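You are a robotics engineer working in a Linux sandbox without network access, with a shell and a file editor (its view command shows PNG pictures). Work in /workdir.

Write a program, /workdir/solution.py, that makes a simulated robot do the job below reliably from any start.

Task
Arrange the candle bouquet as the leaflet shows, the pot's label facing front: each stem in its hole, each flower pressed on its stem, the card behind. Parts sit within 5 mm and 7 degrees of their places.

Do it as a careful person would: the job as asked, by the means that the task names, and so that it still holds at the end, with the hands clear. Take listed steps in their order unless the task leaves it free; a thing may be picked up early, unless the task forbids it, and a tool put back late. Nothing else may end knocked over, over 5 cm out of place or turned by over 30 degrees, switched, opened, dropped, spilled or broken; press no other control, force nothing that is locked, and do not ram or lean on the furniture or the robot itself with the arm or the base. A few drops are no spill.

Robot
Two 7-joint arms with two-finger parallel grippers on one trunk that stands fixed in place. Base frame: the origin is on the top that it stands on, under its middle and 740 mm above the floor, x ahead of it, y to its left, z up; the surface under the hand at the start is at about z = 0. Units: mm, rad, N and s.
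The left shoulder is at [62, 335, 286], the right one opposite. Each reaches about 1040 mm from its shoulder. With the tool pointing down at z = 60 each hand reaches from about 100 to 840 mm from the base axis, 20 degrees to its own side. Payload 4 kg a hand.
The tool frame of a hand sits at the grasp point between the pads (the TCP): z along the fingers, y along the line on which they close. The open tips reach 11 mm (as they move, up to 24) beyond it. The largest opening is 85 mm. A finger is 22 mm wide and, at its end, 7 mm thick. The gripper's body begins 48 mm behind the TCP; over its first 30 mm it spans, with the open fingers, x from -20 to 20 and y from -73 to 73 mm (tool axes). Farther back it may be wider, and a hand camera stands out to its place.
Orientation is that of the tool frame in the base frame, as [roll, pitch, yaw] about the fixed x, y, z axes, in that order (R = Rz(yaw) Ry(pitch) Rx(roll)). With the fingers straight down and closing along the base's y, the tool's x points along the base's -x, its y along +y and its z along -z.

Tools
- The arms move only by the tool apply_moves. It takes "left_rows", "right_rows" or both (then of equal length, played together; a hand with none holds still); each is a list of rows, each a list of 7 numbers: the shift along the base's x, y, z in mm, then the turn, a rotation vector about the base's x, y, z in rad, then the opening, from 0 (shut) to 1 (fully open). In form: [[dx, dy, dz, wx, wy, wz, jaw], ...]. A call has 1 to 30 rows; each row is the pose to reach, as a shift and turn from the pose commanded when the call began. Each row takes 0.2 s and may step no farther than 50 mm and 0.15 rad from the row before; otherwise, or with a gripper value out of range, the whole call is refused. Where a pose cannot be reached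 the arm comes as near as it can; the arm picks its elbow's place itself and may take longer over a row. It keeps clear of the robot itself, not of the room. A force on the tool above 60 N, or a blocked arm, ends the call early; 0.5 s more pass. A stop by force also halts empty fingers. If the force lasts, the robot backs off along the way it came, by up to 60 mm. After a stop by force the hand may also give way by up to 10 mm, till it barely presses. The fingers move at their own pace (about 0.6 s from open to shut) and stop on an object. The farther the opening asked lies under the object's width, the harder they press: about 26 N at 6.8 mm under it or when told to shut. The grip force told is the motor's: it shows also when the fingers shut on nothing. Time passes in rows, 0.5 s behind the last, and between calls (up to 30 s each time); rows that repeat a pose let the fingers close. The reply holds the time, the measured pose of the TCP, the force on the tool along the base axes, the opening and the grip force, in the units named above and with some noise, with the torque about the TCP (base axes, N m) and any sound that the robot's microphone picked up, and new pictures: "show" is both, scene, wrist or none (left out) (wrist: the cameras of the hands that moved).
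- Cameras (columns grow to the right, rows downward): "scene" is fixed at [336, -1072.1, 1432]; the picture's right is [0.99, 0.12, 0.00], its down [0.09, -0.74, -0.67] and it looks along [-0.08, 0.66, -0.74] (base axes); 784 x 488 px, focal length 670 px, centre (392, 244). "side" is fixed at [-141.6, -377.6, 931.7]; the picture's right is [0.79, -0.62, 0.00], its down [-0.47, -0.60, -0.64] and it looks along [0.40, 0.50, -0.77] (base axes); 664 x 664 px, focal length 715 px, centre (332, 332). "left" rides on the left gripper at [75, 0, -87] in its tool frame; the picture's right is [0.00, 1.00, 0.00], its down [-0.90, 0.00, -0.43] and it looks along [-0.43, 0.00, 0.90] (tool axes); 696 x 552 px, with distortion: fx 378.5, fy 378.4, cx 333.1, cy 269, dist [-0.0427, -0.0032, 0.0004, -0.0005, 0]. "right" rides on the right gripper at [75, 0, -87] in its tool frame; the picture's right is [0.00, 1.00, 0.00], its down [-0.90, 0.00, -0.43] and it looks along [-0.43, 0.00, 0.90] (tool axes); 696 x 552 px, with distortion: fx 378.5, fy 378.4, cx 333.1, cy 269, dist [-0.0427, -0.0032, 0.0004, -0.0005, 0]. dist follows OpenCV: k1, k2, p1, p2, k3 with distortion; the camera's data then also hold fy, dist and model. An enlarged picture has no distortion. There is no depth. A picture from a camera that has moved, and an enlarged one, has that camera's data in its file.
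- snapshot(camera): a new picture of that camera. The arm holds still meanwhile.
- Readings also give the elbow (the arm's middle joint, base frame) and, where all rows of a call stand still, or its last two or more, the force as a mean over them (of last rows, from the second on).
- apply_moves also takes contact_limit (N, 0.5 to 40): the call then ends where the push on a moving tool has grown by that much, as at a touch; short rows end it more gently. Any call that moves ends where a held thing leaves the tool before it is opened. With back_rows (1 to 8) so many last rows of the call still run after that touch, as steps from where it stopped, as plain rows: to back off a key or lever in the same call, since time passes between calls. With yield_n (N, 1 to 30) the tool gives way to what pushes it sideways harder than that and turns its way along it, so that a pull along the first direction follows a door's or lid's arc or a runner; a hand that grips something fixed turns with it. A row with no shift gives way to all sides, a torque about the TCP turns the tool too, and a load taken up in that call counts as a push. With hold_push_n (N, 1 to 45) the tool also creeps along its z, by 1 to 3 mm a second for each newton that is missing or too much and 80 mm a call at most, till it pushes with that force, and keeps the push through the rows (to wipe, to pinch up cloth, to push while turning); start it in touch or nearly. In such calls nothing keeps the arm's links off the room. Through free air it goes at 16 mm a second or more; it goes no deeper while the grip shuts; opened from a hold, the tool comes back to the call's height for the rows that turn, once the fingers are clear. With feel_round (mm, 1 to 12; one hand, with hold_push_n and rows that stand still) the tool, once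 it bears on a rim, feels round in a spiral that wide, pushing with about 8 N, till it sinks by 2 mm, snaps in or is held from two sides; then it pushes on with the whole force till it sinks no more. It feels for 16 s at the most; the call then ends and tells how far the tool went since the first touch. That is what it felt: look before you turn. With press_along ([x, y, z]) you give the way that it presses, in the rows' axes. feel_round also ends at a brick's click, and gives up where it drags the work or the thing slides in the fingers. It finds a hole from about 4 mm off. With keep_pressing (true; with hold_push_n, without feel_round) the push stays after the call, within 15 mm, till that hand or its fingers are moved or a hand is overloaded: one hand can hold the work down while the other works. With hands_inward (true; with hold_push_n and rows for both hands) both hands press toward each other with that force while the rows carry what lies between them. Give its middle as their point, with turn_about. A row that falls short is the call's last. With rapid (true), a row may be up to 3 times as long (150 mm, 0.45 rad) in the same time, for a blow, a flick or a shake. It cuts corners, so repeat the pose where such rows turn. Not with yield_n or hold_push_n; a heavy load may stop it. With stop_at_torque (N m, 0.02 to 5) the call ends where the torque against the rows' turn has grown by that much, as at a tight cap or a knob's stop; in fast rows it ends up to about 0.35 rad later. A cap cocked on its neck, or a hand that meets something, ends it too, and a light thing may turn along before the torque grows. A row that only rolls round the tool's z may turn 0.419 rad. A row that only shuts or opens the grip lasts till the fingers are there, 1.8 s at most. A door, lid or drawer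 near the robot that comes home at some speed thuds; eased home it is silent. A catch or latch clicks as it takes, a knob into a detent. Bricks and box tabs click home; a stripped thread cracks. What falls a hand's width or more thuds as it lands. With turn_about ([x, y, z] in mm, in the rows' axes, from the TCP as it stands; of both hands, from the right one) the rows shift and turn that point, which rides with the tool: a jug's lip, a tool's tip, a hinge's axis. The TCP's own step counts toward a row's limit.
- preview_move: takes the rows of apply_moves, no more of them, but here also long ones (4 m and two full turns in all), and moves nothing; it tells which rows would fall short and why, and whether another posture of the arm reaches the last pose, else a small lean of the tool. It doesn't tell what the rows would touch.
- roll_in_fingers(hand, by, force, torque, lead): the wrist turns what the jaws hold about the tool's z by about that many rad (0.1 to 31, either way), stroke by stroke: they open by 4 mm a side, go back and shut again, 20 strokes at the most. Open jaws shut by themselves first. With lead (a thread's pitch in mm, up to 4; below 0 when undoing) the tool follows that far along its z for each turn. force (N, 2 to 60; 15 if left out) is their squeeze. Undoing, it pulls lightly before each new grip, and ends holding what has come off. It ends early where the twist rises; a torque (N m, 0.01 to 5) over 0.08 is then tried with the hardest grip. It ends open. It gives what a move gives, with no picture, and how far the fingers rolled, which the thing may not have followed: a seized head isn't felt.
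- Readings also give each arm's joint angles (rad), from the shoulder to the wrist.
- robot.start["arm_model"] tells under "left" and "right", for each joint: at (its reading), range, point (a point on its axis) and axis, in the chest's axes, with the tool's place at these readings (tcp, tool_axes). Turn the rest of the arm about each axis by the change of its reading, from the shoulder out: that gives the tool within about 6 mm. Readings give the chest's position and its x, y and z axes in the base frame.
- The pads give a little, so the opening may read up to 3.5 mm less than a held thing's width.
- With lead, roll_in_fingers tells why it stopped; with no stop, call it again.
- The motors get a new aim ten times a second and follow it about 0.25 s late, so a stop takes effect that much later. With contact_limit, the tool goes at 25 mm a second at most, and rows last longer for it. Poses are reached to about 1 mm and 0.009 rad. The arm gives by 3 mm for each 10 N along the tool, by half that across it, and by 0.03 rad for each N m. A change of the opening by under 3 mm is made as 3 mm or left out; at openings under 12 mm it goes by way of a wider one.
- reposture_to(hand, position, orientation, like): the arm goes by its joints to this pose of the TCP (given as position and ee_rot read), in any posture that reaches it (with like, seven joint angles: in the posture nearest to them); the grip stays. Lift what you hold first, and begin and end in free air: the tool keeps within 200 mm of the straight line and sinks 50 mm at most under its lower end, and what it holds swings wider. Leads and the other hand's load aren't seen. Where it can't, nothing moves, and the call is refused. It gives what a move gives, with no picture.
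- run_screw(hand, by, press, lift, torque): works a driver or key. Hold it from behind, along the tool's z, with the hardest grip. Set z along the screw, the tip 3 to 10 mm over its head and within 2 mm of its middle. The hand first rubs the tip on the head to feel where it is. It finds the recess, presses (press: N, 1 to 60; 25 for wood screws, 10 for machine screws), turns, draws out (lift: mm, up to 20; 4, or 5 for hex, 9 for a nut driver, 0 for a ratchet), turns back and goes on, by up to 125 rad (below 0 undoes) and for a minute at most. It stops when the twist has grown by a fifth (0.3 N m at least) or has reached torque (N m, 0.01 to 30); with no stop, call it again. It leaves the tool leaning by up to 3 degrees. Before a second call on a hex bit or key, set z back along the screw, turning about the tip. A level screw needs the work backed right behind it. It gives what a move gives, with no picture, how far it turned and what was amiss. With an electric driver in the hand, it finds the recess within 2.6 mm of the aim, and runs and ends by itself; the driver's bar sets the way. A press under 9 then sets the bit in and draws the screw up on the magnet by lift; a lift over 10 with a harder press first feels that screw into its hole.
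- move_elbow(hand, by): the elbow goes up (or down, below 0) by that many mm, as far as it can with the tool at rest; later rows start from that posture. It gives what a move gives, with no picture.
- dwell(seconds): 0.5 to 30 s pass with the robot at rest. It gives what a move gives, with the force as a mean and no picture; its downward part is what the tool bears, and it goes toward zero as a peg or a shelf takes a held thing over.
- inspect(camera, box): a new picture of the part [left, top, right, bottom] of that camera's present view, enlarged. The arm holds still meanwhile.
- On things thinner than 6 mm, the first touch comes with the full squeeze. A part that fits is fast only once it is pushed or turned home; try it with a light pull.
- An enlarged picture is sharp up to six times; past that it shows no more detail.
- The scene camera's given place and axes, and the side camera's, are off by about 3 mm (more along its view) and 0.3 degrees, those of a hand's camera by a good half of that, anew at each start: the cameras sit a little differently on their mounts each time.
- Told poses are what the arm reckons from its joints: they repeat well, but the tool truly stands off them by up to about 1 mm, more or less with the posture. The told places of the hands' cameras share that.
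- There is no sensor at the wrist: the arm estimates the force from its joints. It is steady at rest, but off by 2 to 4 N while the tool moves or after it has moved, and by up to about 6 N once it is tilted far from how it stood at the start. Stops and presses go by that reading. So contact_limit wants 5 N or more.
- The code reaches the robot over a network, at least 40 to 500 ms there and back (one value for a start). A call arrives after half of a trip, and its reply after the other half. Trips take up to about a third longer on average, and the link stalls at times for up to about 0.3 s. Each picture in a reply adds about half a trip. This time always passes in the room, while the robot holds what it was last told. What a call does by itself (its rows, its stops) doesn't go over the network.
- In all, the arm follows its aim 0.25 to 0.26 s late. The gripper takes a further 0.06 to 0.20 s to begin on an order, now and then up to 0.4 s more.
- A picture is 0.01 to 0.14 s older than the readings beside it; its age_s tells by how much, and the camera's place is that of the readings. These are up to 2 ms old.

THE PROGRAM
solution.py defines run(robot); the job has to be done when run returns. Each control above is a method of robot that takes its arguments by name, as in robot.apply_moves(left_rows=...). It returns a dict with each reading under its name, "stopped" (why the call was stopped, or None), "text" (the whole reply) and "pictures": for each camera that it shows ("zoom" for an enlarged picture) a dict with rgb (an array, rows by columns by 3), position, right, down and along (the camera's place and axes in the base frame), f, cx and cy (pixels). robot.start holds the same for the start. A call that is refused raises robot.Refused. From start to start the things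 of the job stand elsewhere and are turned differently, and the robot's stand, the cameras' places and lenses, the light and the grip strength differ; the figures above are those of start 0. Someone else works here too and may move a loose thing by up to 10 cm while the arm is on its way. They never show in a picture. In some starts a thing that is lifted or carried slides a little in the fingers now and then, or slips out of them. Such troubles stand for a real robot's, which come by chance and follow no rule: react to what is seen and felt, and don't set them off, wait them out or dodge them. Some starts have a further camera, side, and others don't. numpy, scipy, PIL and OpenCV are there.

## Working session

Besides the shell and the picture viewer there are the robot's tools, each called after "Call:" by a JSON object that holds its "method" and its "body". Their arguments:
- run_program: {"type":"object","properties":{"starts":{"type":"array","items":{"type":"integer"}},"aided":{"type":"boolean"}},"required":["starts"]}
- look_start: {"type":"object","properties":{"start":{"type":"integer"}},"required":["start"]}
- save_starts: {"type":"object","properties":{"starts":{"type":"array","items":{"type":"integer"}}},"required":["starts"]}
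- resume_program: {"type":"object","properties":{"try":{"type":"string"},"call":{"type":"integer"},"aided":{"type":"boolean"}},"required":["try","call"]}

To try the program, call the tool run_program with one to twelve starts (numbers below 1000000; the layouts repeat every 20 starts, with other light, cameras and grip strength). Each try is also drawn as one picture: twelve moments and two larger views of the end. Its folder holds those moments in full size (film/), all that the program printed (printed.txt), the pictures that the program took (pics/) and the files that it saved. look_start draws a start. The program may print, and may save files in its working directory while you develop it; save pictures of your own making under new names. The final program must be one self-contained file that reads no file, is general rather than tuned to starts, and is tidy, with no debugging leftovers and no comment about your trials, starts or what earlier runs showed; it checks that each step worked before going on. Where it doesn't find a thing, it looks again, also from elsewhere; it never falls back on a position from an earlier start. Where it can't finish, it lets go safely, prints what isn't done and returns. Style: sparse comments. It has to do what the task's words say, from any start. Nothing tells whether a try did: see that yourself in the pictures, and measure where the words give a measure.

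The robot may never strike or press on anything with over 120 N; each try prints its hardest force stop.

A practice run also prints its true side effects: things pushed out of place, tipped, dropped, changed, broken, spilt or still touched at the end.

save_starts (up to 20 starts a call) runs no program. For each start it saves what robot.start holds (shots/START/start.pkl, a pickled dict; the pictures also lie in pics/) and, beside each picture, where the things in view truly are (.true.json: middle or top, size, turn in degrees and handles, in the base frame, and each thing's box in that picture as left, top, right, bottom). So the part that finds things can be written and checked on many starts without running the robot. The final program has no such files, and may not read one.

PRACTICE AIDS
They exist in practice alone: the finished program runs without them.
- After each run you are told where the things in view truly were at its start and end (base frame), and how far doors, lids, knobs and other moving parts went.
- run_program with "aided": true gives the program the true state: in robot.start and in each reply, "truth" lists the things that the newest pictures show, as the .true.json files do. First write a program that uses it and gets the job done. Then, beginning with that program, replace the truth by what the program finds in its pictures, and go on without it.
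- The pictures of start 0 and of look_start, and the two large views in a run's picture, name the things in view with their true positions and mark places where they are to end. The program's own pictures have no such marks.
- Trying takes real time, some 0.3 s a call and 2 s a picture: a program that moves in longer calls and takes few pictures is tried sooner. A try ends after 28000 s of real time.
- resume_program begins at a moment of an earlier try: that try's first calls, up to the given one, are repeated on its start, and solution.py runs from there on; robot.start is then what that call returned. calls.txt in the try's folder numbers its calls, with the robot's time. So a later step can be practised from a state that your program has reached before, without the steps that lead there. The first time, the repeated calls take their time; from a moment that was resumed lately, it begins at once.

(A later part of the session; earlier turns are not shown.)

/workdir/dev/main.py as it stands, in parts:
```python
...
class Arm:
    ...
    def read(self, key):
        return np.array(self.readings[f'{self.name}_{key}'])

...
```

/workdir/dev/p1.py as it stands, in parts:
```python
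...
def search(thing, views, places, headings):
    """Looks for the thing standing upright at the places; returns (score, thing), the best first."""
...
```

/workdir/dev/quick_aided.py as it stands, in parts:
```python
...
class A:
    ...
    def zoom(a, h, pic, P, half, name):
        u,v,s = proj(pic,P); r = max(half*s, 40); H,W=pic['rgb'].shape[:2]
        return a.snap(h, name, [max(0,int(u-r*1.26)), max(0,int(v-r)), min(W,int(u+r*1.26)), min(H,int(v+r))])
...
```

Call:
{"method": "resume_program", "body": {"try": "031_start67", "call": 131}}

```text
start 67: the program ran to its end; ended at 290 s after 0 calls; force stops 0; side effects: rose4 broken; picture: runs/034_start67/film.png
truly, at the start (base frame, mm): long stem middle [488.0, 170.0, 78.0], turned -90.0 degrees; medium stem middle [389.0, 171.0, 63.0], turned -90.0 degrees; medium stem middle [439.0, 171.0, 63.0], turned -90.0 degrees; short stem middle [290.0, 170.0, 48.0], turned -90.0 degrees; short stem middle [240.0, 170.0, 48.0], turned -90.0 degrees; short stem middle [340.0, 170.0, 48.0], turned -90.0 degrees; card pick middle [367.0, 279.0, 98.0], turned -90.0 degrees; wax rose middle [365.0, -320.0, 49.0], turned -90.0 degrees; wax tulip middle [460.0, -320.0, 51.0], turned -90.0 degrees; wax tulip middle [270.0, -225.0, 51.0], turned -90.0 degrees; wax daisy middle [270.0, -320.0, 45.0], turned -90.0 degrees; wax rose middle [460.0, -225.0, 49.0], turned -90.0 degrees; wax daisy middle [365.0, -225.0, 45.0], turned -90.0 degrees; flower pot middle [365.0, -20.0, 44.0], turned -90.0 degrees; bouquet leaflet middle [635.0, -20.0, 133.0], turned -90.0 degrees; pale work board middle [365.0, -20.0, 19.0], turned -90.0 degrees
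truly, at the end (base frame, mm): long stem middle [488.0, 170.0, 78.0], turned -90.0 degrees; medium stem middle [389.0, 171.0, 63.0], turned -90.0 degrees; medium stem middle [439.0, 171.0, 63.0], turned -90.0 degrees; short stem middle [308.0, -20.0, 73.0], turned -93.0 degrees; short stem middle [337.0, -68.0, 73.0], turned -89.0 degrees; short stem middle [337.0, 29.0, 73.0], turned -89.0 degrees; card pick middle [368.0, 279.0, 98.0], turned -91.0 degrees; wax rose middle [365.0, -320.0, 49.0], turned -90.0 degrees; wax tulip middle [460.0, -320.0, 51.0], turned -90.0 degrees; wax tulip middle [270.0, -225.0, 51.0], turned -90.0 degrees; wax daisy middle [270.0, -320.0, 45.0], turned -90.0 degrees; wax rose middle [307.0, -20.0, 122.0], turned -95.0 degrees; wax daisy middle [365.0, -225.0, 45.0], turned -90.0 degrees; flower pot middle [365.0, -20.0, 44.0], turned -90.0 degrees; pale work board middle [365.0, -20.0, 19.0], turned -90.0 degrees; bouquet leaflet middle [635.0, -20.0, 133.0], turned -90.0 degrees
```

Call:
{"method": "resume_program", "body": {"try": "031_start67", "call": 120}}

```text
start 67: the program ran to its end; ended at 278 s after 0 calls; force stops 0; side effects: rose4 broken; rose4 is still touched; picture: runs/035_start67/film.png
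truly, at the start (base frame, mm): long stem middle [488.0, 170.0, 78.0], turned -90.0 degrees; medium stem middle [389.0, 171.0, 63.0], turned -90.0 degrees; medium stem middle [439.0, 171.0, 63.0], turned -90.0 degrees; short stem middle [290.0, 170.0, 48.0], turned -90.0 degrees; short stem middle [240.0, 170.0, 48.0], turned -90.0 degrees; short stem middle [340.0, 170.0, 48.0], turned -90.0 degrees; card pick middle [367.0, 279.0, 98.0], turned -90.0 degrees; wax rose middle [365.0, -320.0, 49.0], turned -90.0 degrees; wax tulip middle [460.0, -320.0, 51.0], turned -90.0 degrees; wax tulip middle [270.0, -225.0, 51.0], turned -90.0 degrees; wax daisy middle [270.0, -320.0, 45.0], turned -90.0 degrees; wax rose middle [460.0, -225.0, 49.0], turned -90.0 degrees; wax daisy middle [365.0, -225.0, 45.0], turned -90.0 degrees; flower pot middle [365.0, -20.0, 44.0], turned -90.0 degrees; bouquet leaflet middle [635.0, -20.0, 133.0], turned -90.0 degrees; pale work board middle [365.0, -20.0, 19.0], turned -90.0 degrees
truly, at the end (base frame, mm): long stem middle [488.0, 170.0, 78.0], turned -90.0 degrees; medium stem middle [389.0, 171.0, 63.0], turned -90.0 degrees; medium stem middle [439.0, 171.0, 63.0], turned -90.0 degrees; short stem middle [309.0, -20.0, 73.0], turned -93.0 degrees; short stem middle [337.0, -68.0, 73.0], turned -89.0 degrees; short stem middle [337.0, 29.0, 73.0], turned -89.0 degrees; card pick middle [368.0, 279.0, 98.0], turned -91.0 degrees; wax rose middle [365.0, -320.0, 49.0], turned -90.0 degrees; wax tulip middle [460.0, -320.0, 51.0], turned -90.0 degrees; wax tulip middle [270.0, -225.0, 51.0], turned -90.0 degrees; wax daisy middle [270.0, -320.0, 45.0], turned -90.0 degrees; wax rose middle [459.0, -225.0, 145.0], turned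 -90.0 degrees; wax daisy middle [365.0, -225.0, 45.0], turned -90.0 degrees; flower pot middle [365.0, -20.0, 44.0], turned -90.0 degrees; bouquet leaflet middle [635.0, -20.0, 133.0], turned -90.0 degrees; pale work board middle [365.0, -20.0, 19.0], turned -90.0 degrees
```

```bash
cd /workdir; sed -n 112,135p runs/031_start67/calls.txt | cut -c1-220; awk '$1>265 && $1<335' runs/031_start67/log.txt | cut -c1-190
```

```text
112 265.9 s apply_moves
113 267.1 s apply_moves
114 269.0 s apply_moves
115 270.7 s apply_moves
116 272.1 s apply_moves
117 273.3 s apply_moves
118 274.7 s apply_moves
119 276.1 s apply_moves
120 277.7 s apply_moves
121 280.1 s apply_moves
122 280.2 s inspect
123 280.7 s inspect
124 281.2 s inspect
125 282.3 s apply_moves
126 284.3 s apply_moves
127 285.1 s apply_moves
128 286.5 s apply_moves
129 287.3 s apply_moves
130 288.9 s apply_moves
131 290.3 s apply_moves
132 290.4 s inspect
133 294.7 s apply_moves
134 294.8 s inspect
135 295.8 s apply_moves
 265.9     . r 3 [ 462.6 -226.5   60.7] F [-0.6  0.3  3.1] g 41.2 14.3 q [-0.   0.8 -0.2  1.6 -0.1  1.1 -0.5] 
 267.1     . r 3 [ 462.6 -226.5   60.6] F [-0.7  0.1  2.9] g 41.6 4.2 q [-0.   0.8 -0.2  1.6 -0.1  1.1 -0.5] 
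 269.0     . r 3 [ 462.1 -225.9   60.9] F [ 1.8 -0.5  2.6] g 40.0 14.2 q [-0.   0.8 -0.2  1.6 -0.1  1.1 -0.5] 
 270.7     . r 3 [ 461.8 -225.8   60.8] F [ 0.2 -0.5  2.5] g 40.4 6.8 q [-0.   0.8 -0.2  1.6 -0.1  1.1 -0.5] 
 272.1     . r 3 [ 461.9 -225.8   61. ] F [ 0.  -0.4  2.5] g 39.2 14.2 q [-0.   0.8 -0.2  1.6 -0.1  1.1 -0.5] 
 273.3     . r 3 [ 461.9 -225.8   60.9] F [ 0.4 -0.5  2.4] g 39.2 6.2 q [-0.   0.8 -0.2  1.6 -0.1  1.1 -0.5] 
 274.7     . r 3 [ 462.  -225.8   61.1] F [ 0.2 -0.5  3. ] g 38.4 22.1 q [-0.   0.8 -0.2  1.6 -0.1  1.1 -0.5] 
 274.7 insert ['right', ('rose', 3)]
 276.1     . r 4 [ 462.  -226.2   97.5] F [-0.5  1.7  1.4] g 38.4 21.5 q [-0.   0.7 -0.2  1.6 -0.1  1.1 -0.5] 
 276.1 hover ['right', ('rose', 3)]
 277.7     . r 2 [ 462.  -226.3  158.1] F [-0.1  1.6  0.3] g 38.4 21.7 q [-0.   0.6 -0.2  1.5 -0.1  1.3 -0.5] 
 280.1     . r 9 [307.8 -18.7 170.3] F [-0.3  0.9 -0.1] g 38.8 22.8 q [ 0.4  0.5 -0.3  1.8 -0.2  1.  -1.1] 
 280.1   fit check_load rose pic [33] moved [-1.8  1.1 -0.4] tilt 1.1 match 91 err [ 1.3 -1.2 -0.2] 1 0.3s
 280.1   fit track_pot pot pic [34] moved [ 1.8 -0.4 -0.5] tilt 0.0 match 99 err [ 1.  -0.5 29.1] 0 0.3s
 280.1   fit check_placed short pic [35] moved [ 0.   0.2 -0. ] tilt 0.3 match 76 err [ 1.  -0.1  0.1] 0 0.2s
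 282.3     . r 1 [311.2 -20.3 152.5] F [-0.2  1.1 -0.2] g 38.8 23.4 q [ 0.4  0.5 -0.3  1.8 -0.2  1.  -1.1] 
 284.3     . r 7 [311.5 -20.5 137.8] F [-1.5 -0.4  2. ] g 38.8 22.9 q [ 0.4  0.5 -0.3  1.8 -0.2  0.9 -1.1] 
 284.3 press ['right', ('rose', 3)]
 285.1     . r 1 [311.2 -21.4 137.4] F [-1.7 -0.4  1.6] g 38.8 23.1 q [ 0.4  0.5 -0.3  1.8 -0.2  0.9 -1. ] 
 286.5     . r 4 [311.5 -20.4 133.4] F [-1.7  0.4  8.6] g 38.8 22.8 q [ 0.4  0.6 -0.3  1.8 -0.2  0.9 -1. ] ['heard: snap']
 287.3     . r 1 [311.6 -20.4 133.9] F [-1.7  0.1  2.3] g 38.8 22.9 q [ 0.4  0.6 -0.3  1.8 -0.2  0.9 -1. ] 
 288.9     . r 3 [311.8 -20.5 133.9] F [-0.5  0.1  1.8] g 58.4 0.0 q [ 0.4  0.6 -0.3  1.8 -0.2  0.9 -1. ] 
 290.3     . r 4 [312.1 -20.9 201.5] F [ 0.3  1.7 -0.1] g 58.4 0.0 q [ 0.4  0.4 -0.3  1.8 -0.2  1.1 -1.1] 
 290.3   fit check_placed rose pic [36] moved [-1.4  0.2  0. ] tilt 1.8 match 90 err [ 0.8 -0.1 -0.3] 2 0.3s
 290.3 do [('daisy', 2)]
 290.3 pick [('daisy', 2)]
 290.3 take ['right']
 294.7     . r 10 [ 366.5 -226.2  115.9] F [1.3 4.5 1.2] g 61.2 0.0 q [ 0.2  0.6 -0.4  1.8  0.3  1.1  0. ] 
 294.7   fit take daisy pic [37] moved [ 0.4 -0.2 -0.1] tilt 0.2 match 77 err [ 1.6 -0.9  0. ] 0 0.2s
 295.8     . r 1 [ 366.4 -226.3   95.6] F [1.4 2.1 2.7] g 61.2 0.1 q [ 0.2  0.6 -0.4  1.9  0.3  1.1 -0. ] 
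 298.1     . r 8 [ 366.8 -226.    56.5] F [-0.1  0.5  2.3] g 61.2 0.0 q [ 0.2  0.7 -0.4  1.9  0.4  1.  -0.1] 
 299.4     . r 3 [ 366.8 -226.    56.5] F [-0.1  1.2  2.4] g 46.4 0.0 q [ 0.2  0.7 -0.4  1.9  0.4  1.  -0.1] 
 300.9     . r 3 [ 366.5 -225.1   56.9] F [-1.9  4.2  1.6] g 42.8 7.1 q [ 0.2  0.7 -0.4  1.9  0.4  1.  -0.1] 
 302.1     . r 3 [ 366.5 -225.1   56.9] F [-1.8  4.   1.8] g 42.8 7.2 q [ 0.2  0.7 -0.4  1.9  0.4  1.  -0.1] 
 303.5     . r 3 [ 366.4 -224.9   57. ] F [-2.   4.2  1.6] g 42.4 15.4 q [ 0.2  0.7 -0.4  1.9  0.4  1.  -0.1] 
 305.2     . r 3 [ 365.6 -225.5   56.9] F [-2.6  2.1  1.6] g 42.4 4.8 q [ 0.2  0.7 -0.4  1.9  0.4  1.  -0.1] 
 307.1     . r 3 [ 365.6 -225.3   57. ] F [-2.7  3.   1.1] g 41.2 15.6 q [ 0.2  0.7 -0.4  1.9  0.4  1.  -0.1] 
 308.3     . r 3 [ 365.7 -225.3   56.9] F [-2.6  2.   1.8] g 41.6 5.4 q [ 0.2  0.7 -0.4  1.9  0.4  1.  -0.1] 
 310.2     . r 3 [ 365.7 -225.1   57.2] F [-3.2  2.3  4.8] g 40.0 15.2 q [ 0.2  0.7 -0.4  1.9  0.4  1.  -0.1] 
 311.9     . r 3 [ 365.7 -225.1   57.1] F [-0.5  1.1  1.6] g 40.4 5.0 q [ 0.2  0.7 -0.4  1.9  0.4  1.  -0.1] 
 313.2     . r 3 [ 365.7 -225.1   57.2] F [-0.4  0.9  1.7] g 39.6 15.3 q [ 0.2  0.7 -0.4  1.9  0.4  1.  -0.1] 
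 314.5     . r 3 [ 365.7 -225.1   57.2] F [-0.1  1.   1.9] g 40.0 6.8 q [ 0.2  0.7 -0.4  1.9  0.4  1.  -0.1] 
 315.9     . r 3 [ 365.7 -225.    57.3] F [-0.3  1.1  2.1] g 39.2 22.1 q [ 0.2  0.7 -0.4  1.9  0.4  1.  -0.1] 
 315.9 insert ['right', ('daisy', 2)]
 317.3     . r 4 [ 366.  -225.6   93.6] F [ 0.   2.  -0.7] g 39.2 22.1 q [ 0.2  0.7 -0.4  1.9  0.3  1.1 -0. ] 
 317.3 hover ['right', ('daisy', 2)]
 319.5     . r 4 [ 365.8 -225.4  194. ] F [0.1 1.4 0.9] g 39.2 22.7 q [ 0.1  0.5 -0.4  1.8  0.3  1.3  0.1] 
 321.7     . r 8 [337.1  28.9 192.5] F [2.  1.  0.6] g 38.8 15.3 q [ 0.6  0.8 -0.5  1.2  0.2  1.6 -0.3] 
 322.5     . r 1 [337.   28.9 165.5] F [-0.1  1.1  2. ] g 38.8 16.3 q [ 0.6  0.8 -0.5  1.3  0.2  1.5 -0.3] 
 322.5   fit check_load daisy pic [38] moved [-1.6 -0.7 -2.7] tilt 1.4 match 86 err [ 1.  -1.4 -1.2] 2 0.2s
 322.5   fit track_pot pot pic [39] moved [ 0.2 -0.2 -0.3] tilt 0.0 match 100 err [ 1.2 -0.8 28.8] 0 0.4s
 322.5   fit check_placed short pic [40] moved [-0.2 -0.1 -0.1] tilt 0.7 match 76 err [ 1.1 -0.9 -0.3] 0 0.2s
 324.6     . r 1 [337.6  29.8 152.1] F [0.2 2.4 1.5] g 39.2 17.5 q [ 0.7  0.8 -0.5  1.3  0.2  1.4 -0.3] 
 326.6     . r 7 [337.6  29.7 136.9] F [-0.9  0.4  2.6] g 39.2 16.9 q [ 0.7  0.8 -0.4  1.3  0.2  1.4 -0.3] 
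 326.6 press ['right', ('daisy', 2)]
 327.4     . r 1 [338.9  29.3 136.8] F [-0.7  0.6  2.1] g 39.2 17.3 q [ 0.7  0.8 -0.4  1.3  0.2  1.4 -0.3] 
 328.8     . r 4 [338.2  29.3 132. ] F [0.4 1.6 6.8] g 39.2 16.6 q [ 0.7  0.8 -0.4  1.3  0.2  1.4 -0.3] 
 329.9     . r 2 [338.1  29.4 131. ] F [-1.1  1.6  8.7] g 39.2 17.1 q [ 0.7  0.8 -0.4  1.3  0.2  1.4 -0.3] ['heard: snap']
 330.6     . r 1 [337.7  29.3 131.5] F [-0.7  1.7  2.5] g 39.2 17.7 q [ 0.7  0.8 -0.4  1.3  0.2  1.4 -0.3] 
 332.4     . r 3 [337.7  29.3 131.6] F [0.3 2.  2.9] g 60.0 0.1 q [ 0.7  0.8 -0.4  1.3  0.2  1.4 -0.3] 
 334.0     . r 4 [337.5  29.6 194.2] F [ 1.6  2.5 -1.4] g 60.0 0.1 q [ 0.7  0.8 -0.5  1.3  0.2  1.5 -0.3] 
 334.0   fit check_placed daisy pic [41] moved [-0.   0.9 -0.2] tilt 1.2 match 76 err [ 1.4 -0.8 -0.3] 1 0.1s
 334.0 do [('daisy', 4)]
 334.0 pick [('daisy', 4)]
 334.0 take ['right']
```

Call:
{"method": "resume_program", "body": {"try": "031_start67", "call": 112}}

```text
start 67: the program ran to its end; ended at 266 s after 0 calls; force stops 0; side effects: rose4 is still touched; picture: runs/036_start67/film.png
truly, at the start (base frame, mm): long stem middle [488.0, 170.0, 78.0], turned -90.0 degrees; medium stem middle [389.0, 171.0, 63.0], turned -90.0 degrees; medium stem middle [439.0, 171.0, 63.0], turned -90.0 degrees; short stem middle [290.0, 170.0, 48.0], turned -90.0 degrees; short stem middle [240.0, 170.0, 48.0], turned -90.0 degrees; short stem middle [340.0, 170.0, 48.0], turned -90.0 degrees; card pick middle [367.0, 279.0, 98.0], turned -90.0 degrees; wax rose middle [365.0, -320.0, 49.0], turned -90.0 degrees; wax tulip middle [460.0, -320.0, 51.0], turned -90.0 degrees; wax tulip middle [270.0, -225.0, 51.0], turned -90.0 degrees; wax daisy middle [270.0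, -320.0, 45.0], turned -90.0 degrees; wax rose middle [460.0, -225.0, 49.0], turned -90.0 degrees; wax daisy middle [365.0, -225.0, 45.0], turned -90.0 degrees; flower pot middle [365.0, -20.0, 44.0], turned -90.0 degrees; bouquet leaflet middle [635.0, -20.0, 133.0], turned -90.0 degrees; pale work board middle [365.0, -20.0, 19.0], turned -90.0 degrees
truly, at the end (base frame, mm): long stem middle [488.0, 170.0, 78.0], turned -90.0 degrees; medium stem middle [389.0, 171.0, 63.0], turned -90.0 degrees; medium stem middle [439.0, 171.0, 63.0], turned -90.0 degrees; short stem middle [309.0, -20.0, 73.0], turned -93.0 degrees; short stem middle [337.0, -68.0, 73.0], turned -89.0 degrees; short stem middle [337.0, 29.0, 73.0], turned -89.0 degrees; card pick middle [368.0, 279.0, 98.0], turned -90.0 degrees; wax rose middle [365.0, -320.0, 49.0], turned -90.0 degrees; wax tulip middle [460.0, -320.0, 51.0], turned -90.0 degrees; wax tulip middle [270.0, -225.0, 51.0], turned -90.0 degrees; wax daisy middle [270.0, -320.0, 45.0], turned -90.0 degrees; wax rose middle [460.0, -225.0, 49.0], turned -90.0 degrees; wax daisy middle [365.0, -225.0, 45.0], turned -90.0 degrees; flower pot middle [365.0, -20.0, 44.0], turned -90.0 degrees; pale work board middle [365.0, -20.0, 19.0], turned -90.0 degrees; bouquet leaflet middle [635.0, -20.0, 133.0], turned -90.0 degrees
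```

Call:
{"method": "resume_program", "body": {"try": "031_start67", "call": 116}}

```text
start 67: the program ran to its end; ended at 272 s after 0 calls; force stops 0; side effects: rose4 broken; rose4 is still touched; picture: runs/037_start67/film.png
truly, at the start (base frame, mm): long stem middle [488.0, 170.0, 78.0], turned -90.0 degrees; medium stem middle [389.0, 171.0, 63.0], turned -90.0 degrees; medium stem middle [439.0, 171.0, 63.0], turned -90.0 degrees; short stem middle [290.0, 170.0, 48.0], turned -90.0 degrees; short stem middle [240.0, 170.0, 48.0], turned -90.0 degrees; short stem middle [340.0, 170.0, 48.0], turned -90.0 degrees; card pick middle [367.0, 279.0, 98.0], turned -90.0 degrees; wax rose middle [365.0, -320.0, 49.0], turned -90.0 degrees; wax tulip middle [460.0, -320.0, 51.0], turned -90.0 degrees; wax tulip middle [270.0, -225.0, 51.0], turned -90.0 degrees; wax daisy middle [270.0, -320.0, 45.0], turned -90.0 degrees; wax rose middle [460.0, -225.0, 49.0], turned -90.0 degrees; wax daisy middle [365.0, -225.0, 45.0], turned -90.0 degrees; flower pot middle [365.0, -20.0, 44.0], turned -90.0 degrees; bouquet leaflet middle [635.0, -20.0, 133.0], turned -90.0 degrees; pale work board middle [365.0, -20.0, 19.0], turned -90.0 degrees
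truly, at the end (base frame, mm): long stem middle [488.0, 170.0, 78.0], turned -90.0 degrees; medium stem middle [389.0, 171.0, 63.0], turned -90.0 degrees; medium stem middle [439.0, 171.0, 63.0], turned -90.0 degrees; short stem middle [309.0, -20.0, 73.0], turned -93.0 degrees; short stem middle [337.0, -68.0, 73.0], turned -89.0 degrees; short stem middle [337.0, 29.0, 73.0], turned -89.0 degrees; card pick middle [368.0, 279.0, 98.0], turned -90.0 degrees; wax rose middle [365.0, -320.0, 49.0], turned -90.0 degrees; wax tulip middle [460.0, -320.0, 51.0], turned -90.0 degrees; wax tulip middle [270.0, -225.0, 51.0], turned -90.0 degrees; wax daisy middle [270.0, -320.0, 45.0], turned -90.0 degrees; wax rose middle [459.0, -225.0, 49.0], turned -90.0 degrees; wax daisy middle [365.0, -225.0, 45.0], turned -90.0 degrees; flower pot middle [365.0, -20.0, 44.0], turned -90.0 degrees; pale work board middle [365.0, -20.0, 19.0], turned -90.0 degrees; bouquet leaflet middle [635.0, -20.0, 133.0], turned -90.0 degrees
```

```bash
cd /workdir; awk '$1>250 && $1<266' runs/031_start67/log.txt | cut -c1-190; grep -n "^WIDTH\|^LENGTH" dev/p1.py; cat > dev/sq.py <<'E'
import sys,re
for d in sys.argv[1:]:
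    try: L=open(d+'/log.txt').read().split('\n')
    except: continue
    kind=None; seq=[]; on=False; out=[]
    for l in L:
        m=re.search(r"fit take (\w+)",l)
        if m: kind=m.group(1); seq=[]; on=kind in('rose','daisy','tulip'); continue
        if on:
            m=re.search(r"\. \w (\d+) .* g ([\d.]+) ([\d.]+) q",l)
            if m:
                if m.group(1)=='3' and float(m.group(3))>.5: seq.append(f"{m.group(2)}:{m.group(3)}")
            elif 'insert' in l or 'MISHAP' in l:
                out.append(kind[0]+'['+' '.join(seq)+']'); on=False
    print(d.split('/')[-1],' '.join(out))
E
python3 dev/sq.py runs/02[6-9]_* runs/03[01]_* | cut -c1-330
```

```text
 252.3     . l 11 [412.3 311.9 388.6] F [-0.2  0.8 -0.4] g 26.8 0.0 q [ 0.4  0.1  0.4  1.5 -0.   1.6 -0. ] 
 253.9     . l 1 [412.6 313.1 389.8] F [ 0.2 -0.3 -1.9] g 26.8 0.0 q [ 0.4  0.1  0.4  1.5 -0.   1.6 -0. ] 
 253.9 take ['right']
 256.6     . r 7 [ 461.3 -224.8  123.1] F [-0.9  1.  -0.1] g 58.0 0.0 q [-0.   0.7 -0.2  1.6 -0.1  1.2 -0.5] 
 256.6   fit take rose pic [32] moved [ 0.1 -0.5  0.1] tilt 0.2 match 99 err [ 1.9 -1.2  0.1] 0 0.4s
 257.9     . r 1 [ 461.6 -226.6  103.5] F [-1.3  0.5  0.8] g 58.4 0.1 q [-0.   0.7 -0.2  1.6 -0.1  1.2 -0.5] 
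 260.3     . r 9 [ 462.3 -226.4   60.2] F [-0.6  0.4  2.8] g 58.0 0.0 q [-0.   0.8 -0.2  1.6 -0.1  1.1 -0.5] 
 261.9     . r 3 [ 462.5 -226.4   60.4] F [-0.5  0.3  3. ] g 44.0 0.1 q [-0.   0.8 -0.2  1.6 -0.1  1.1 -0.5] 
 263.3     . r 3 [ 462.5 -226.5   60.6] F [-0.6  0.3  3.1] g 42.0 7.6 q [-0.   0.8 -0.2  1.6 -0.1  1.1 -0.5] 
 264.5     . r 3 [ 462.5 -226.5   60.6] F [-0.6  0.5  3. ] g 42.0 7.4 q [-0.   0.8 -0.2  1.6 -0.1  1.1 -0.5] 
 265.9     . r 3 [ 462.6 -226.5   60.7] F [-0.6  0.3  3.1] g 41.2 14.3 q [-0.   0.8 -0.2  1.6 -0.1  1.1 -0.5] 
19:LENGTH = dict(short=70, medium=100, long=130, card=169, rose=49, daisy=42, tulip=54)
20:WIDTH = dict(short=7, medium=7, long=7, card=8, rose=42.5, daisy=44, tulip=35)
026_start50 r[42.0:11.6 42.0:11.3 42.0:22.6] d[42.4:7.6 42.4:7.7 41.6:24.2] d[42.8:6.7 42.8:6.5 42.4:24.6] t[33.6:10.2 33.6:9.8 33.2:21.3] t[34.0:14.3 34.4:1.1 34.0:22.1] r[42.0:14.2 42.4:1.5 42.0:21.3]
026_start51 r[42.1:7.6 42.1:7.8 42.1:14.6 42.1:6.3 42.1:16.2] d[42.9:5.6 42.9:6.2 42.9:14.2 42.9:6.7 42.4:15.8 42.9:9.0 42.4:19.8] d[42.4:5.6 42.4:5.7 42.4:14.3 42.9:4.3 42.4:15.7 42.4:8.9 42.1:19.3] t[34.3:7.8 34.3:7.6 34.3:14.9 34.3:6.4 34.3:16.4] t[34.3:7.7 34.3:7.2 34.3:14.3 34.3:6.7 34.1:16.3] r[42.1:7.3 42.1:7.4 42.1:14.4 
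026_start52 r[41.3:5.6 41.3:6.3 40.8:16.0 41.3:5.9 40.8:17.1] d[42.9:6.3 42.9:6.6 42.4:16.1] d[42.9:6.4 42.9:6.5 42.4:15.9 42.9:5.4 42.4:17.3] t[34.4:7.5 34.4:7.6 33.9:19.3] t[33.9:6.4 33.9:6.4 33.9:16.4] r[41.9:11.0 42.4:1.1 41.9:18.5]
026_start53 r[41.9:9.0 41.9:8.7 41.9:18.7] d[42.4:7.0 42.4:6.8 41.9:17.8] d[42.4:8.7 42.4:8.7 41.9:18.1] t[34.4:11.9 34.4:0.9 33.9:18.7] t[34.7:9.8 34.7:9.9 34.4:18.8] r[41.9:9.2 41.9:9.5 41.9:18.4]
027_start30 r[41.9:6.4 41.9:6.6 41.9:13.4 41.9:6.6 41.9:15.6 41.9:8.4 41.5:19.1] d[42.8:6.4 42.8:6.3 42.8:11.2 43.1:4.1 42.8:15.3 42.8:8.4 42.8:19.6] d[42.8:6.0 42.8:5.9 42.8:12.0 42.8:4.6 42.5:14.6 42.8:8.9 42.5:19.0] t[34.1:6.8 34.1:6.1 34.1:11.6 34.1:4.0 34.1:14.9 34.1:8.5 33.5:19.1] t[34.1:5.6 34.1:6.0 34.1:13.4 34.1:6.2 34.
027_start31 r[42.0:11.4 42.0:11.6 41.6:20.1] d[42.4:9.1 42.4:10.0 42.0:17.7] d[43.6:12.6 43.9:1.1 42.0:14.3 42.4:1.3 40.8:16.7]
027_start32 r[42.0:10.2 42.4:1.3 42.0:15.9 42.4:5.3 42.0:23.8] d[42.8:6.0 42.8:5.8 42.4:15.5 42.8:5.8 42.4:24.3] d[42.8:6.7 42.8:6.2 42.4:17.4] t[34.4:10.0 34.4:17.6] t[34.0:9.5 34.0:14.9 34.4:6.8 34.0:24.5] r[42.0:9.3 42.4:0.7 42.0:16.1]
028_start30 r[41.5:5.5 41.5:5.3 41.5:14.0 41.5:6.8 41.5:14.1 41.5:8.1 41.2:18.6] d[42.8:4.5 42.5:13.2 42.8:6.3 42.5:14.4 42.5:8.5 42.5:18.8] d[42.5:3.4 41.9:13.6 42.5:6.7 41.9:13.6 42.5:8.6 41.9:19.2] t[34.4:5.2 34.4:5.0 34.4:13.5 34.4:6.3 34.1:15.8 34.4:10.5 34.1:19.6] t[34.4:5.8 34.4:6.4 34.1:13.6 34.4:6.3 34.1:15.0 34.4:10.9 
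028_start31 r[42.0:9.9 42.0:10.3 41.6:20.7] d[42.4:9.1 42.4:8.8 42.0:17.0] d[43.9:13.6 44.5:1.0 42.4:15.3 42.4:1.6 41.6:18.9] t[34.1:11.0 34.1:10.5 34.1:21.1] t[34.5:10.6 34.5:10.9 34.1:20.2] r[42.0:12.5 42.4:1.6 41.2:18.1]
028_start32 r[42.0:10.2 42.4:0.8 42.0:16.0 42.4:6.0 42.0:23.7] d[42.4:5.3 42.4:5.6 42.0:15.2 42.4:7.2 42.0:24.8] d[43.2:9.2 43.2:15.6 43.2:6.7 43.2:24.4] t[34.4:9.5 34.0:16.4] t[34.0:6.9 34.0:7.1 33.6:16.8] r[42.0:8.7 42.4:1.0 42.0:16.5]
029_start54 r[42.5:7.6 42.5:7.3 42.2:13.8 42.5:6.1 42.2:14.5 42.2:10.7 41.4:23.1] d[42.9:3.7 42.5:13.1 42.5:6.2 42.5:14.8 42.5:10.9 42.5:23.3] d[42.5:4.1 42.5:13.4 42.5:6.3 42.2:14.3 42.5:8.4 42.2:22.9] t[34.0:4.1 33.7:12.9 33.7:6.4 33.7:18.6] t[34.4:6.6 34.4:7.1 34.4:14.0 34.4:6.4 34.4:18.1] r[42.2:6.7 42.2:6.8 42.2:13.5 42.2:6
029_start55 r[41.2:7.9 40.9:15.7 40.9:3.4 40.3:19.7] d[42.8:8.9 42.8:8.6 42.5:18.0] d[43.6:11.2 43.6:11.9 43.6:18.9] t[34.0:8.6 34.0:8.1 33.7:18.5] t[34.4:9.9 34.4:10.0 34.0:18.7] r[41.9:11.5 41.9:11.2 41.9:18.7]
029_start56 r[42.0:10.7 42.0:10.8 42.0:21.6] d[43.7:10.9 43.7:11.6 43.7:21.7] d[42.8:9.5 42.8:9.7 42.8:17.5] t[33.9:9.3 33.9:9.4 33.9:21.2] t[34.4:10.6 34.4:9.7 34.4:21.6] r[40.9:6.4 40.3:19.5]
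029_start57 
029_start58 
029_start59 r[42.1:8.4 42.1:8.3 42.1:14.4 42.1:5.4 41.3:18.5] d[42.9:5.2 42.9:5.3 42.5:16.5] d[42.5:6.7 42.5:6.7 42.5:14.2 42.9:5.3 42.5:16.4] t[34.3:7.6 34.3:7.7 33.9:16.7] t[34.3:7.2 34.3:7.8 33.9:17.1] r[42.1:8.4 42.1:8.9 42.1:17.5]
030_start60 
030_start61 r[42.0:9.5 42.0:9.0 41.6:17.7] d[42.8:7.8 42.8:7.2 42.4:17.1] d[42.4:6.0 42.4:7.0 42.0:16.8] t[34.0:9.0 34.0:9.1 34.0:16.9] t[34.0:9.0 34.0:9.0 34.0:17.3] r[42.0:10.1 42.4:1.2 42.0:19.5]
030_start62 r[42.0:9.3 42.0:8.8 42.0:17.7] d[44.1:11.7 44.5:0.9 43.5:19.5] d[42.8:7.3 42.8:7.8 42.8:17.1] t[34.0:9.3 34.0:9.2 34.0:17.4] t[34.4:9.1 34.4:8.9 34.4:17.8] r[42.0:9.3 42.0:9.4 42.0:17.1]
030_start63 r[42.2:6.3 42.2:5.8 41.4:13.9 42.2:5.3 41.4:15.8 41.4:9.6 41.4:20.5] d[42.9:4.6 42.5:11.8 42.5:5.2 42.5:19.7] d[44.0:8.1 44.0:2.1 43.7:12.1 44.0:5.3 43.7:20.1] t[34.0:4.8 33.7:14.1 34.0:4.9 33.7:15.6 34.0:9.2 33.7:20.6] t[34.8:6.8 34.4:13.9 34.8:5.8 34.4:20.3] r[42.5:6.3 42.5:6.6 42.2:13.7 42.5:5.7 42.2:20.0]
030_start64 r[41.9:11.5 41.9:10.8 41.6:18.1] d[42.2:5.9 42.2:6.0 41.9:22.4] d[43.9:12.1 43.9:12.0 43.6:19.2] t[34.3:9.1 34.3:10.2 34.0:19.5] t[34.3:9.1 34.3:8.6 34.0:19.0] r[40.9:8.5 40.9:15.3 41.2:4.1 40.3:21.0]
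030_start65 r[40.8:7.5 40.3:16.4] d[42.5:7.7 42.5:7.7 42.0:18.8] d[42.5:5.5 42.5:5.7 42.0:22.0] t[34.1:6.4 34.1:6.7 33.6:21.5] t[34.1:6.9 34.1:7.2 33.6:21.3] r[42.0:9.6 42.0:9.1 42.0:22.5]
031_start60 
031_start67 r[42.0:7.6 42.0:7.4 41.2:14.3 41.6:4.2 40.0:14.2 40.4:6.8 39.2:14.2 39.2:6.2 38.4:22.1] d[42.8:7.1 42.8:7.2 42.4:15.4 42.4:4.8 41.2:15.6 41.6:5.4 40.0:15.2 40.4:5.0 39.6:15.3 40.0:6.8 39.2:22.1] d[43.6:9.2 44.0:0.6 43.6:16.0 43.6:7.2 42.8:22.7] t[34.4:6.9 34.4:7.4 34.0:15.6 34.4:6.6 33.2:15.0 33.2:6.9 32.4:21.7] t[34
031_start68 r[42.0:8.2 42.0:8.4 42.0:18.5] d[42.9:5.9 42.9:5.8 42.3:18.1] d[42.3:6.1 42.3:5.9 42.3:18.2] t[33.9:7.1 33.9:7.5 33.9:18.3] t[34.8:11.2 35.1:0.6 34.8:17.8] r[42.0:10.7 42.3:0.7 42.0:18.2]
031_start69 r[42.0:10.5 42.0:10.7 42.0:17.6] d[42.5:6.7 42.5:7.1 42.0:15.9 42.5:7.0 42.0:19.5] d[42.7:5.2 42.7:5.3 42.5:15.8 42.7:5.8 42.5:20.1] d[43.7:9.3 43.7:9.4 43.7:16.8] d[43.9:9.9 43.9:9.9 43.7:17.0] t[34.3:7.8 34.3:7.8 34.1:16.4] t[34.8:8.8 34.8:8.9 34.3:17.1] r[42.0:9.5 42.0:9.3 42.0:17.2]
031_start70 r[41.9:9.5 41.9:9.5 41.9:19.8] d[42.5:6.9 42.5:8.0 41.9:19.4] d[42.5:8.7 42.5:9.6 42.5:16.8] t[34.4:9.6 34.4:9.1 34.4:20.0]
031_start71 r[42.0:9.9 42.0:9.5 42.0:17.5] d[42.5:7.0 42.5:7.0 42.0:17.0] d[42.5:4.6 41.6:16.5] t[34.3:9.2 34.3:9.6 34.3:16.7] t[34.3:8.0 34.3:7.9 34.1:20.0] r[42.0:10.0 42.0:9.8 42.0:16.7] r[41.1:6.8 41.1:6.7 40.7:16.9]
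```

```bash
cd /workdir; ls runs/031_start67/pics | sed -n 60,90p | tr '\n' ' '; ls runs/037_start67 runs/037_start67/film; python3 - <<'E'
from PIL import Image
import glob
a=[f for f in sorted(glob.glob('runs/031_start67/pics/*.png'))]
print(len(a)); print([x.split('/')[-1] for x in a[30:48]])
E
```

```text
101_zoom.png 102_zoom.json 102_zoom.png 109_zoom.json 109_zoom.png 112_zoom.json 112_zoom.png 120_zoom.json 120_zoom.png 121_zoom.json 121_zoom.png 127_zoom.json 127_zoom.png 132_zoom.json 132_zoom.png 150_zoom.json 150_zoom.png 151_zoom.json 151_zoom.png 152_zoom.json 152_zoom.png 160_zoom.json 160_zoom.png 162_zoom.json 162_zoom.png 183_zoom.json 183_zoom.png 184_zoom.json 184_zoom.png 185_zoom.json 185_zoom.png runs/037_start67:
calls.txt
film
film.png
printed.txt
solution.py

runs/037_start67/film:
00_265s.png
01_265s.png
02_265s.png
03_265s.png
04_265s.png
05_265s.png
06_272s.png
07_272s.png
08_272s.png
09_272s.png
10_272s.png
11_272s.png
117
['102_zoom.png', '109_zoom.png', '112_zoom.png', '120_zoom.png', '121_zoom.png', '127_zoom.png', '132_zoom.png', '150_zoom.png', '151_zoom.png', '152_zoom.png', '160_zoom.png', '162_zoom.png', '183_zoom.png', '184_zoom.png', '185_zoom.png', '195_zoom.png', '198_zoom.png', '211_zoom.png']
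```

```bash
cd /workdir; cat > solution.py <<'E'
def run(robot):
    def jaws(g):
        r = robot.apply_moves(right_rows=[[0,0,0,0,0,0,g/85]]*3)
        print(round(g,2), r['right_position'], r['right_ft_force'], r['right_torque'], r['right_finger_gap'], r['right_grip_force'], [l for l in r['text'].split('\n') if 'heard' in l])
        robot.inspect(camera='right', box=[190,200,480,430])
    print(robot.start['right_finger_gap'], robot.start['right_grip_force'])
    for g in (38.5, 41.7, 35.8, 39.0, 34.46, 37.66, 33.1, 36.3, 31.75): jaws(g)
E
```

```text
(no output)
```

Call:
{"method": "resume_program", "body": {"try": "031_start67", "call": 109}}

```text
start 67: the program ran to its end; ended at 276 s after 18 calls; force stops 0; side effects: rose4 broken; rose4 is still touched; picture: runs/038_start67/film.png
truly, at the start (base frame, mm): long stem middle [488.0, 170.0, 78.0], turned -90.0 degrees; medium stem middle [389.0, 171.0, 63.0], turned -90.0 degrees; medium stem middle [439.0, 171.0, 63.0], turned -90.0 degrees; short stem middle [290.0, 170.0, 48.0], turned -90.0 degrees; short stem middle [240.0, 170.0, 48.0], turned -90.0 degrees; short stem middle [340.0, 170.0, 48.0], turned -90.0 degrees; card pick middle [367.0, 279.0, 98.0], turned -90.0 degrees; wax rose middle [365.0, -320.0, 49.0], turned -90.0 degrees; wax tulip middle [460.0, -320.0, 51.0], turned -90.0 degrees; wax tulip middle [270.0, -225.0, 51.0], turned -90.0 degrees; wax daisy middle [270.0, -320.0, 45.0], turned -90.0 degrees; wax rose middle [460.0, -225.0, 49.0], turned -90.0 degrees; wax daisy middle [365.0, -225.0, 45.0], turned -90.0 degrees; flower pot middle [365.0, -20.0, 44.0], turned -90.0 degrees; bouquet leaflet middle [635.0, -20.0, 133.0], turned -90.0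 degrees; pale work board middle [365.0, -20.0, 19.0], turned -90.0 degrees
truly, at the end (base frame, mm): long stem middle [488.0, 170.0, 78.0], turned -90.0 degrees; medium stem middle [389.0, 171.0, 63.0], turned -90.0 degrees; medium stem middle [439.0, 171.0, 63.0], turned -90.0 degrees; short stem middle [309.0, -20.0, 73.0], turned -93.0 degrees; short stem middle [337.0, -68.0, 73.0], turned -89.0 degrees; short stem middle [337.0, 29.0, 73.0], turned -89.0 degrees; card pick middle [368.0, 279.0, 98.0], turned -91.0 degrees; wax rose middle [365.0, -320.0, 49.0], turned -90.0 degrees; wax tulip middle [460.0, -320.0, 51.0], turned -90.0 degrees; wax tulip middle [270.0, -225.0, 51.0], turned -90.0 degrees; wax daisy middle [270.0, -320.0, 45.0], turned -90.0 degrees; wax rose middle [459.0, -225.0, 49.0], turned -90.0 degrees; wax daisy middle [365.0, -225.0, 45.0], turned -90.0 degrees; flower pot middle [365.0, -20.0, 44.0], turned -90.0 degrees; pale work board middle [365.0, -20.0, 19.0], turned -90.0 degrees; bouquet leaflet middle [635.0, -20.0, 133.0], turned -90.0 degrees
44.0 0.1
38.5 [462.3, -226.3, 60.7] [-0.6, 0.3, 3.1] [0.08, -0.36, 0.21] 42.0 8.0 []
41.7 [462.3, -226.3, 60.7] [-0.5, 0.3, 3.0] [0.07, -0.37, 0.21] 42.0 7.8 []
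35.8 [462.4, -226.3, 60.8] [-0.5, 0.4, 3.1] [0.06, -0.35, 0.21] 41.2 14.3 []
39.0 [462.4, -226.3, 60.7] [-0.4, 0.4, 3.0] [0.07, -0.35, 0.21] 41.6 4.4 []
34.46 [462.0, -225.9, 61.0] [1.2, 0.3, 3.2] [0.0, -0.38, 0.21] 40.0 14.1 []
37.66 [462.1, -225.7, 60.6] [-0.1, 0.7, 3.4] [-0.03, -0.36, 0.2] 40.4 4.8 []
33.1 [462.2, -225.7, 60.8] [-0.2, 0.5, 3.3] [0.02, -0.32, 0.21] 39.2 15.4 []
36.3 [462.2, -225.7, 60.7] [-0.5, 0.6, 3.3] [0.0, -0.37, 0.2] 39.6 6.7 []
31.75 [462.3, -225.7, 60.9] [-0.3, 0.3, 3.7] [0.01, -0.32, 0.2] 38.4 21.4 []
```

```bash
cd /workdir; python3 - <<'E'
from PIL import Image
import glob
a=sorted(glob.glob('runs/038_start67/pics/*zoom.png')); print(a)
im=[Image.open(a[i]) for i in (0,2,4,8)]
w,h=im[0].size
o=Image.new('RGB',(2*w,2*h))
for i,x in enumerate(im): o.paste(x,((i%2)*w,(i//2)*h))
o.save('dev/m.png'); print(o.size)
E
```

```text
['runs/038_start67/pics/138_zoom.png', 'runs/038_start67/pics/140_zoom.png', 'runs/038_start67/pics/143_zoom.png', 'runs/038_start67/pics/145_zoom.png', 'runs/038_start67/pics/147_zoom.png', 'runs/038_start67/pics/149_zoom.png', 'runs/038_start67/pics/151_zoom.png', 'runs/038_start67/pics/153_zoom.png', 'runs/038_start67/pics/155_zoom.png']
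(1392, 1098)
```

View /workdir/dev/m.png

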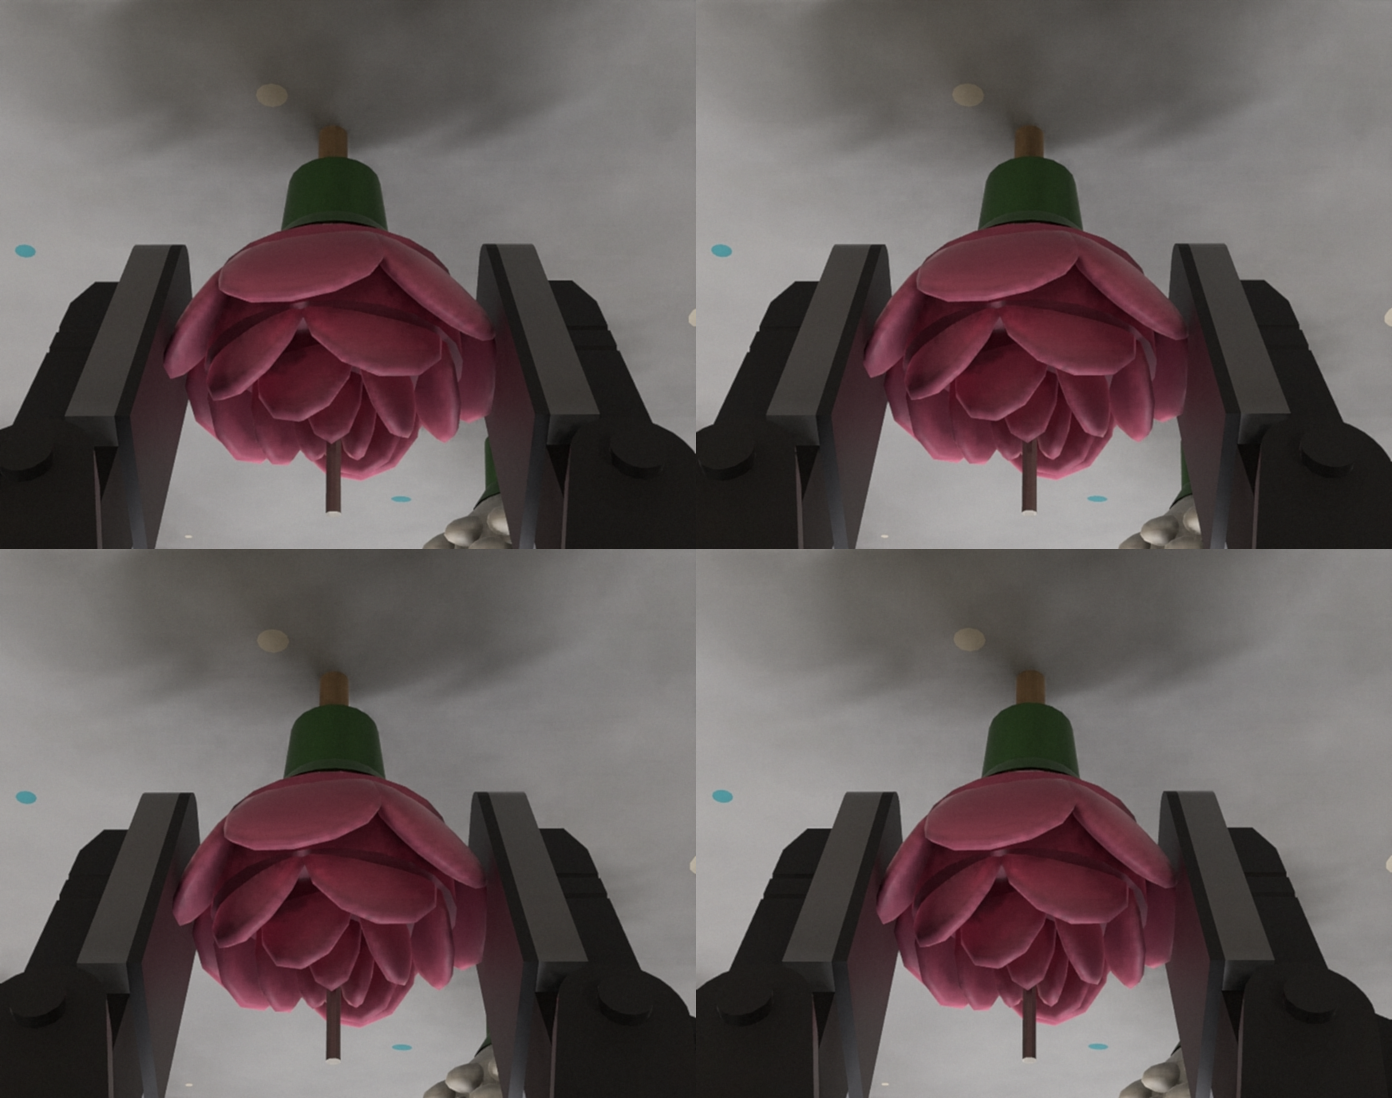

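```bash
cd /workdir; grep -n "insert \['.*\(short\|medium\|long\)" -B1 runs/031_start67/log.txt | grep " g " | head -2 | cut -c1-120; for d in runs/026_start5[01] runs/027_start3[02] runs/029_start54 runs/031_start69; do echo $d; grep "insert \['.*\(short\|medium\|long\)" -B1 $d/log.txt | grep " g " | head -1 | cut -c1-120; done; cat > solution.py <<'E'
def run(robot):
    def jaws(g, n=3):
        r = robot.apply_moves(right_rows=[[0,0,0,0,0,0,g/85]]*n)
        print(round(g,2), r['clock'], r['right_finger_gap'], r['right_grip_force'], [l for l in r['text'].split('\n') if 'heard' in l])
    for g in (35.8, 35.8, 35.8): jaws(g)
    jaws(35.8, 20); jaws(35.8, 30)
    for g in (46, 35.8, 46, 35.8, 46, 35.8, 46, 38.5): jaws(g)
E
```

```text
126- 174.2     . l 3 [288.7 170.1  79.9] F [0.6 1.4 0.5] g 6.8 25.6 q [ 0.6  0.5  0.2  2.1 -0.2  0.8 -0.2] 
146- 201.3     . l 3 [340.1 169.9  80.2] F [0.  0.4 0.5] g 6.8 25.5 q [ 0.6  0.6  0.1  2.  -0.2  0.9 -0. ] 
runs/026_start50
 174.0     . l 3 [240.1 120.8  80.1] F [-0.9 -1.2  1.7] g 6.8 39.7 q [ 0.6  0.5 -0.3  2.1  0.1  0.8 -0.4] 
runs/026_start51
 180.2     . l 3 [288.7 170.5  78.7] F [-0.9  0.2  0.7] g 6.8 26.3 q [ 0.3  0.5 -0.2  2.1  0.   0.8 -0.4] 
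runs/027_start30
 207.0     . l 3 [241.4 119.2  80.8] F [-3.   0.5  1.4] g 6.8 25.5 q [ 0.8  0.5  0.2  2.2 -0.3  0.7 -0.3] 
runs/027_start32
 207.0     . l 3 [287.3  20.8  80. ] F [0.4 0.8 0.4] g 6.8 26.6 q [ 0.9  0.6  0.   1.8 -0.2  0.9 -0.3] 
runs/029_start54
 199.3     . l 3 [240.2 119.9  80.3] F [1.2 1.7 2.5] g 6.7 24.7 q [ 0.5  0.5 -0.2  2.2 -0.1  0.7 -0.6] 
runs/031_start69
 181.2     . l 3 [239.6  68.9  80.6] F [-3.1  0.9  0.8] g 6.7 36.5 q [ 0.7  0.5 -0.2  2.  -0.1  0.8 -0.6] 
```

Call:
{"method": "resume_program", "body": {"try": "031_start67", "call": 109}}

```text
start 67: the program ran to its end; ended at 290 s after 13 calls; force stops 0; side effects: rose4 is still touched; picture: runs/039_start67/film.png
truly, at the start (base frame, mm): long stem middle [488.0, 170.0, 78.0], turned -90.0 degrees; medium stem middle [389.0, 171.0, 63.0], turned -90.0 degrees; medium stem middle [439.0, 171.0, 63.0], turned -90.0 degrees; short stem middle [290.0, 170.0, 48.0], turned -90.0 degrees; short stem middle [240.0, 170.0, 48.0], turned -90.0 degrees; short stem middle [340.0, 170.0, 48.0], turned -90.0 degrees; card pick middle [367.0, 279.0, 98.0], turned -90.0 degrees; wax rose middle [365.0, -320.0, 49.0], turned -90.0 degrees; wax tulip middle [460.0, -320.0, 51.0], turned -90.0 degrees; wax tulip middle [270.0, -225.0, 51.0], turned -90.0 degrees; wax daisy middle [270.0, -320.0, 45.0], turned -90.0 degrees; wax rose middle [460.0, -225.0, 49.0], turned -90.0 degrees; wax daisy middle [365.0, -225.0, 45.0], turned -90.0 degrees; flower pot middle [365.0, -20.0, 44.0], turned -90.0 degrees; bouquet leaflet middle [635.0, -20.0, 133.0], turned -90.0 degrees; pale work board middle [365.0, -20.0, 19.0], turned -90.0 degrees
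truly, at the end (base frame, mm): long stem middle [488.0, 170.0, 78.0], turned -90.0 degrees; medium stem middle [389.0, 171.0, 63.0], turned -90.0 degrees; medium stem middle [439.0, 171.0, 63.0], turned -90.0 degrees; short stem middle [309.0, -20.0, 73.0], turned -93.0 degrees; short stem middle [337.0, -68.0, 73.0], turned -89.0 degrees; short stem middle [337.0, 29.0, 73.0], turned -89.0 degrees; card pick middle [369.0, 279.0, 97.0], turned -91.0 degrees; wax rose middle [365.0, -320.0, 49.0], turned -90.0 degrees; wax tulip middle [460.0, -320.0, 51.0], turned -90.0 degrees; wax tulip middle [270.0, -225.0, 51.0], turned -90.0 degrees; wax daisy middle [270.0, -320.0, 45.0], turned -90.0 degrees; wax rose middle [460.0, -225.0, 49.0], turned -90.0 degrees; wax daisy middle [365.0, -225.0, 45.0], turned -90.0 degrees; flower pot middle [365.0, -20.0, 44.0], turned -90.0 degrees; pale work board middle [365.0, -20.0, 19.0], turned -90.0 degrees; bouquet leaflet middle [635.0, -20.0, 133.0], turned -90.0 degrees
35.8 263.8 41.6 15.1 []
35.8 265.0 41.6 13.9 []
35.8 266.2 41.6 14.9 []
35.8 270.9 41.6 14.4 []
35.8 277.5 41.6 14.3 []
46 278.9 46.4 0.3 []
35.8 280.8 41.2 15.1 []
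46 282.2 46.0 0.1 []
35.8 283.8 41.2 15.4 []
46 285.2 46.0 0.0 []
35.8 286.6 41.2 14.8 []
46 288.1 46.0 0.1 []
38.5 289.7 41.6 6.2 []
```

```bash
cd /workdir; cat > solution.py <<'E'
def run(robot):
    def jaws(g, n=3):
        r = robot.apply_moves(right_rows=[[0,0,0,0,0,0,g/85]]*n)
        print(round(g,2), r['clock'], r['right_finger_gap'], r['right_grip_force'], [l for l in r['text'].split('\n') if 'heard' in l])
    for g in (34.46, 34.46, 34.46): jaws(g)
    jaws(34.46, 20)
    for g in (46, 38.5): jaws(g)
E
```

```text
(no output)
```

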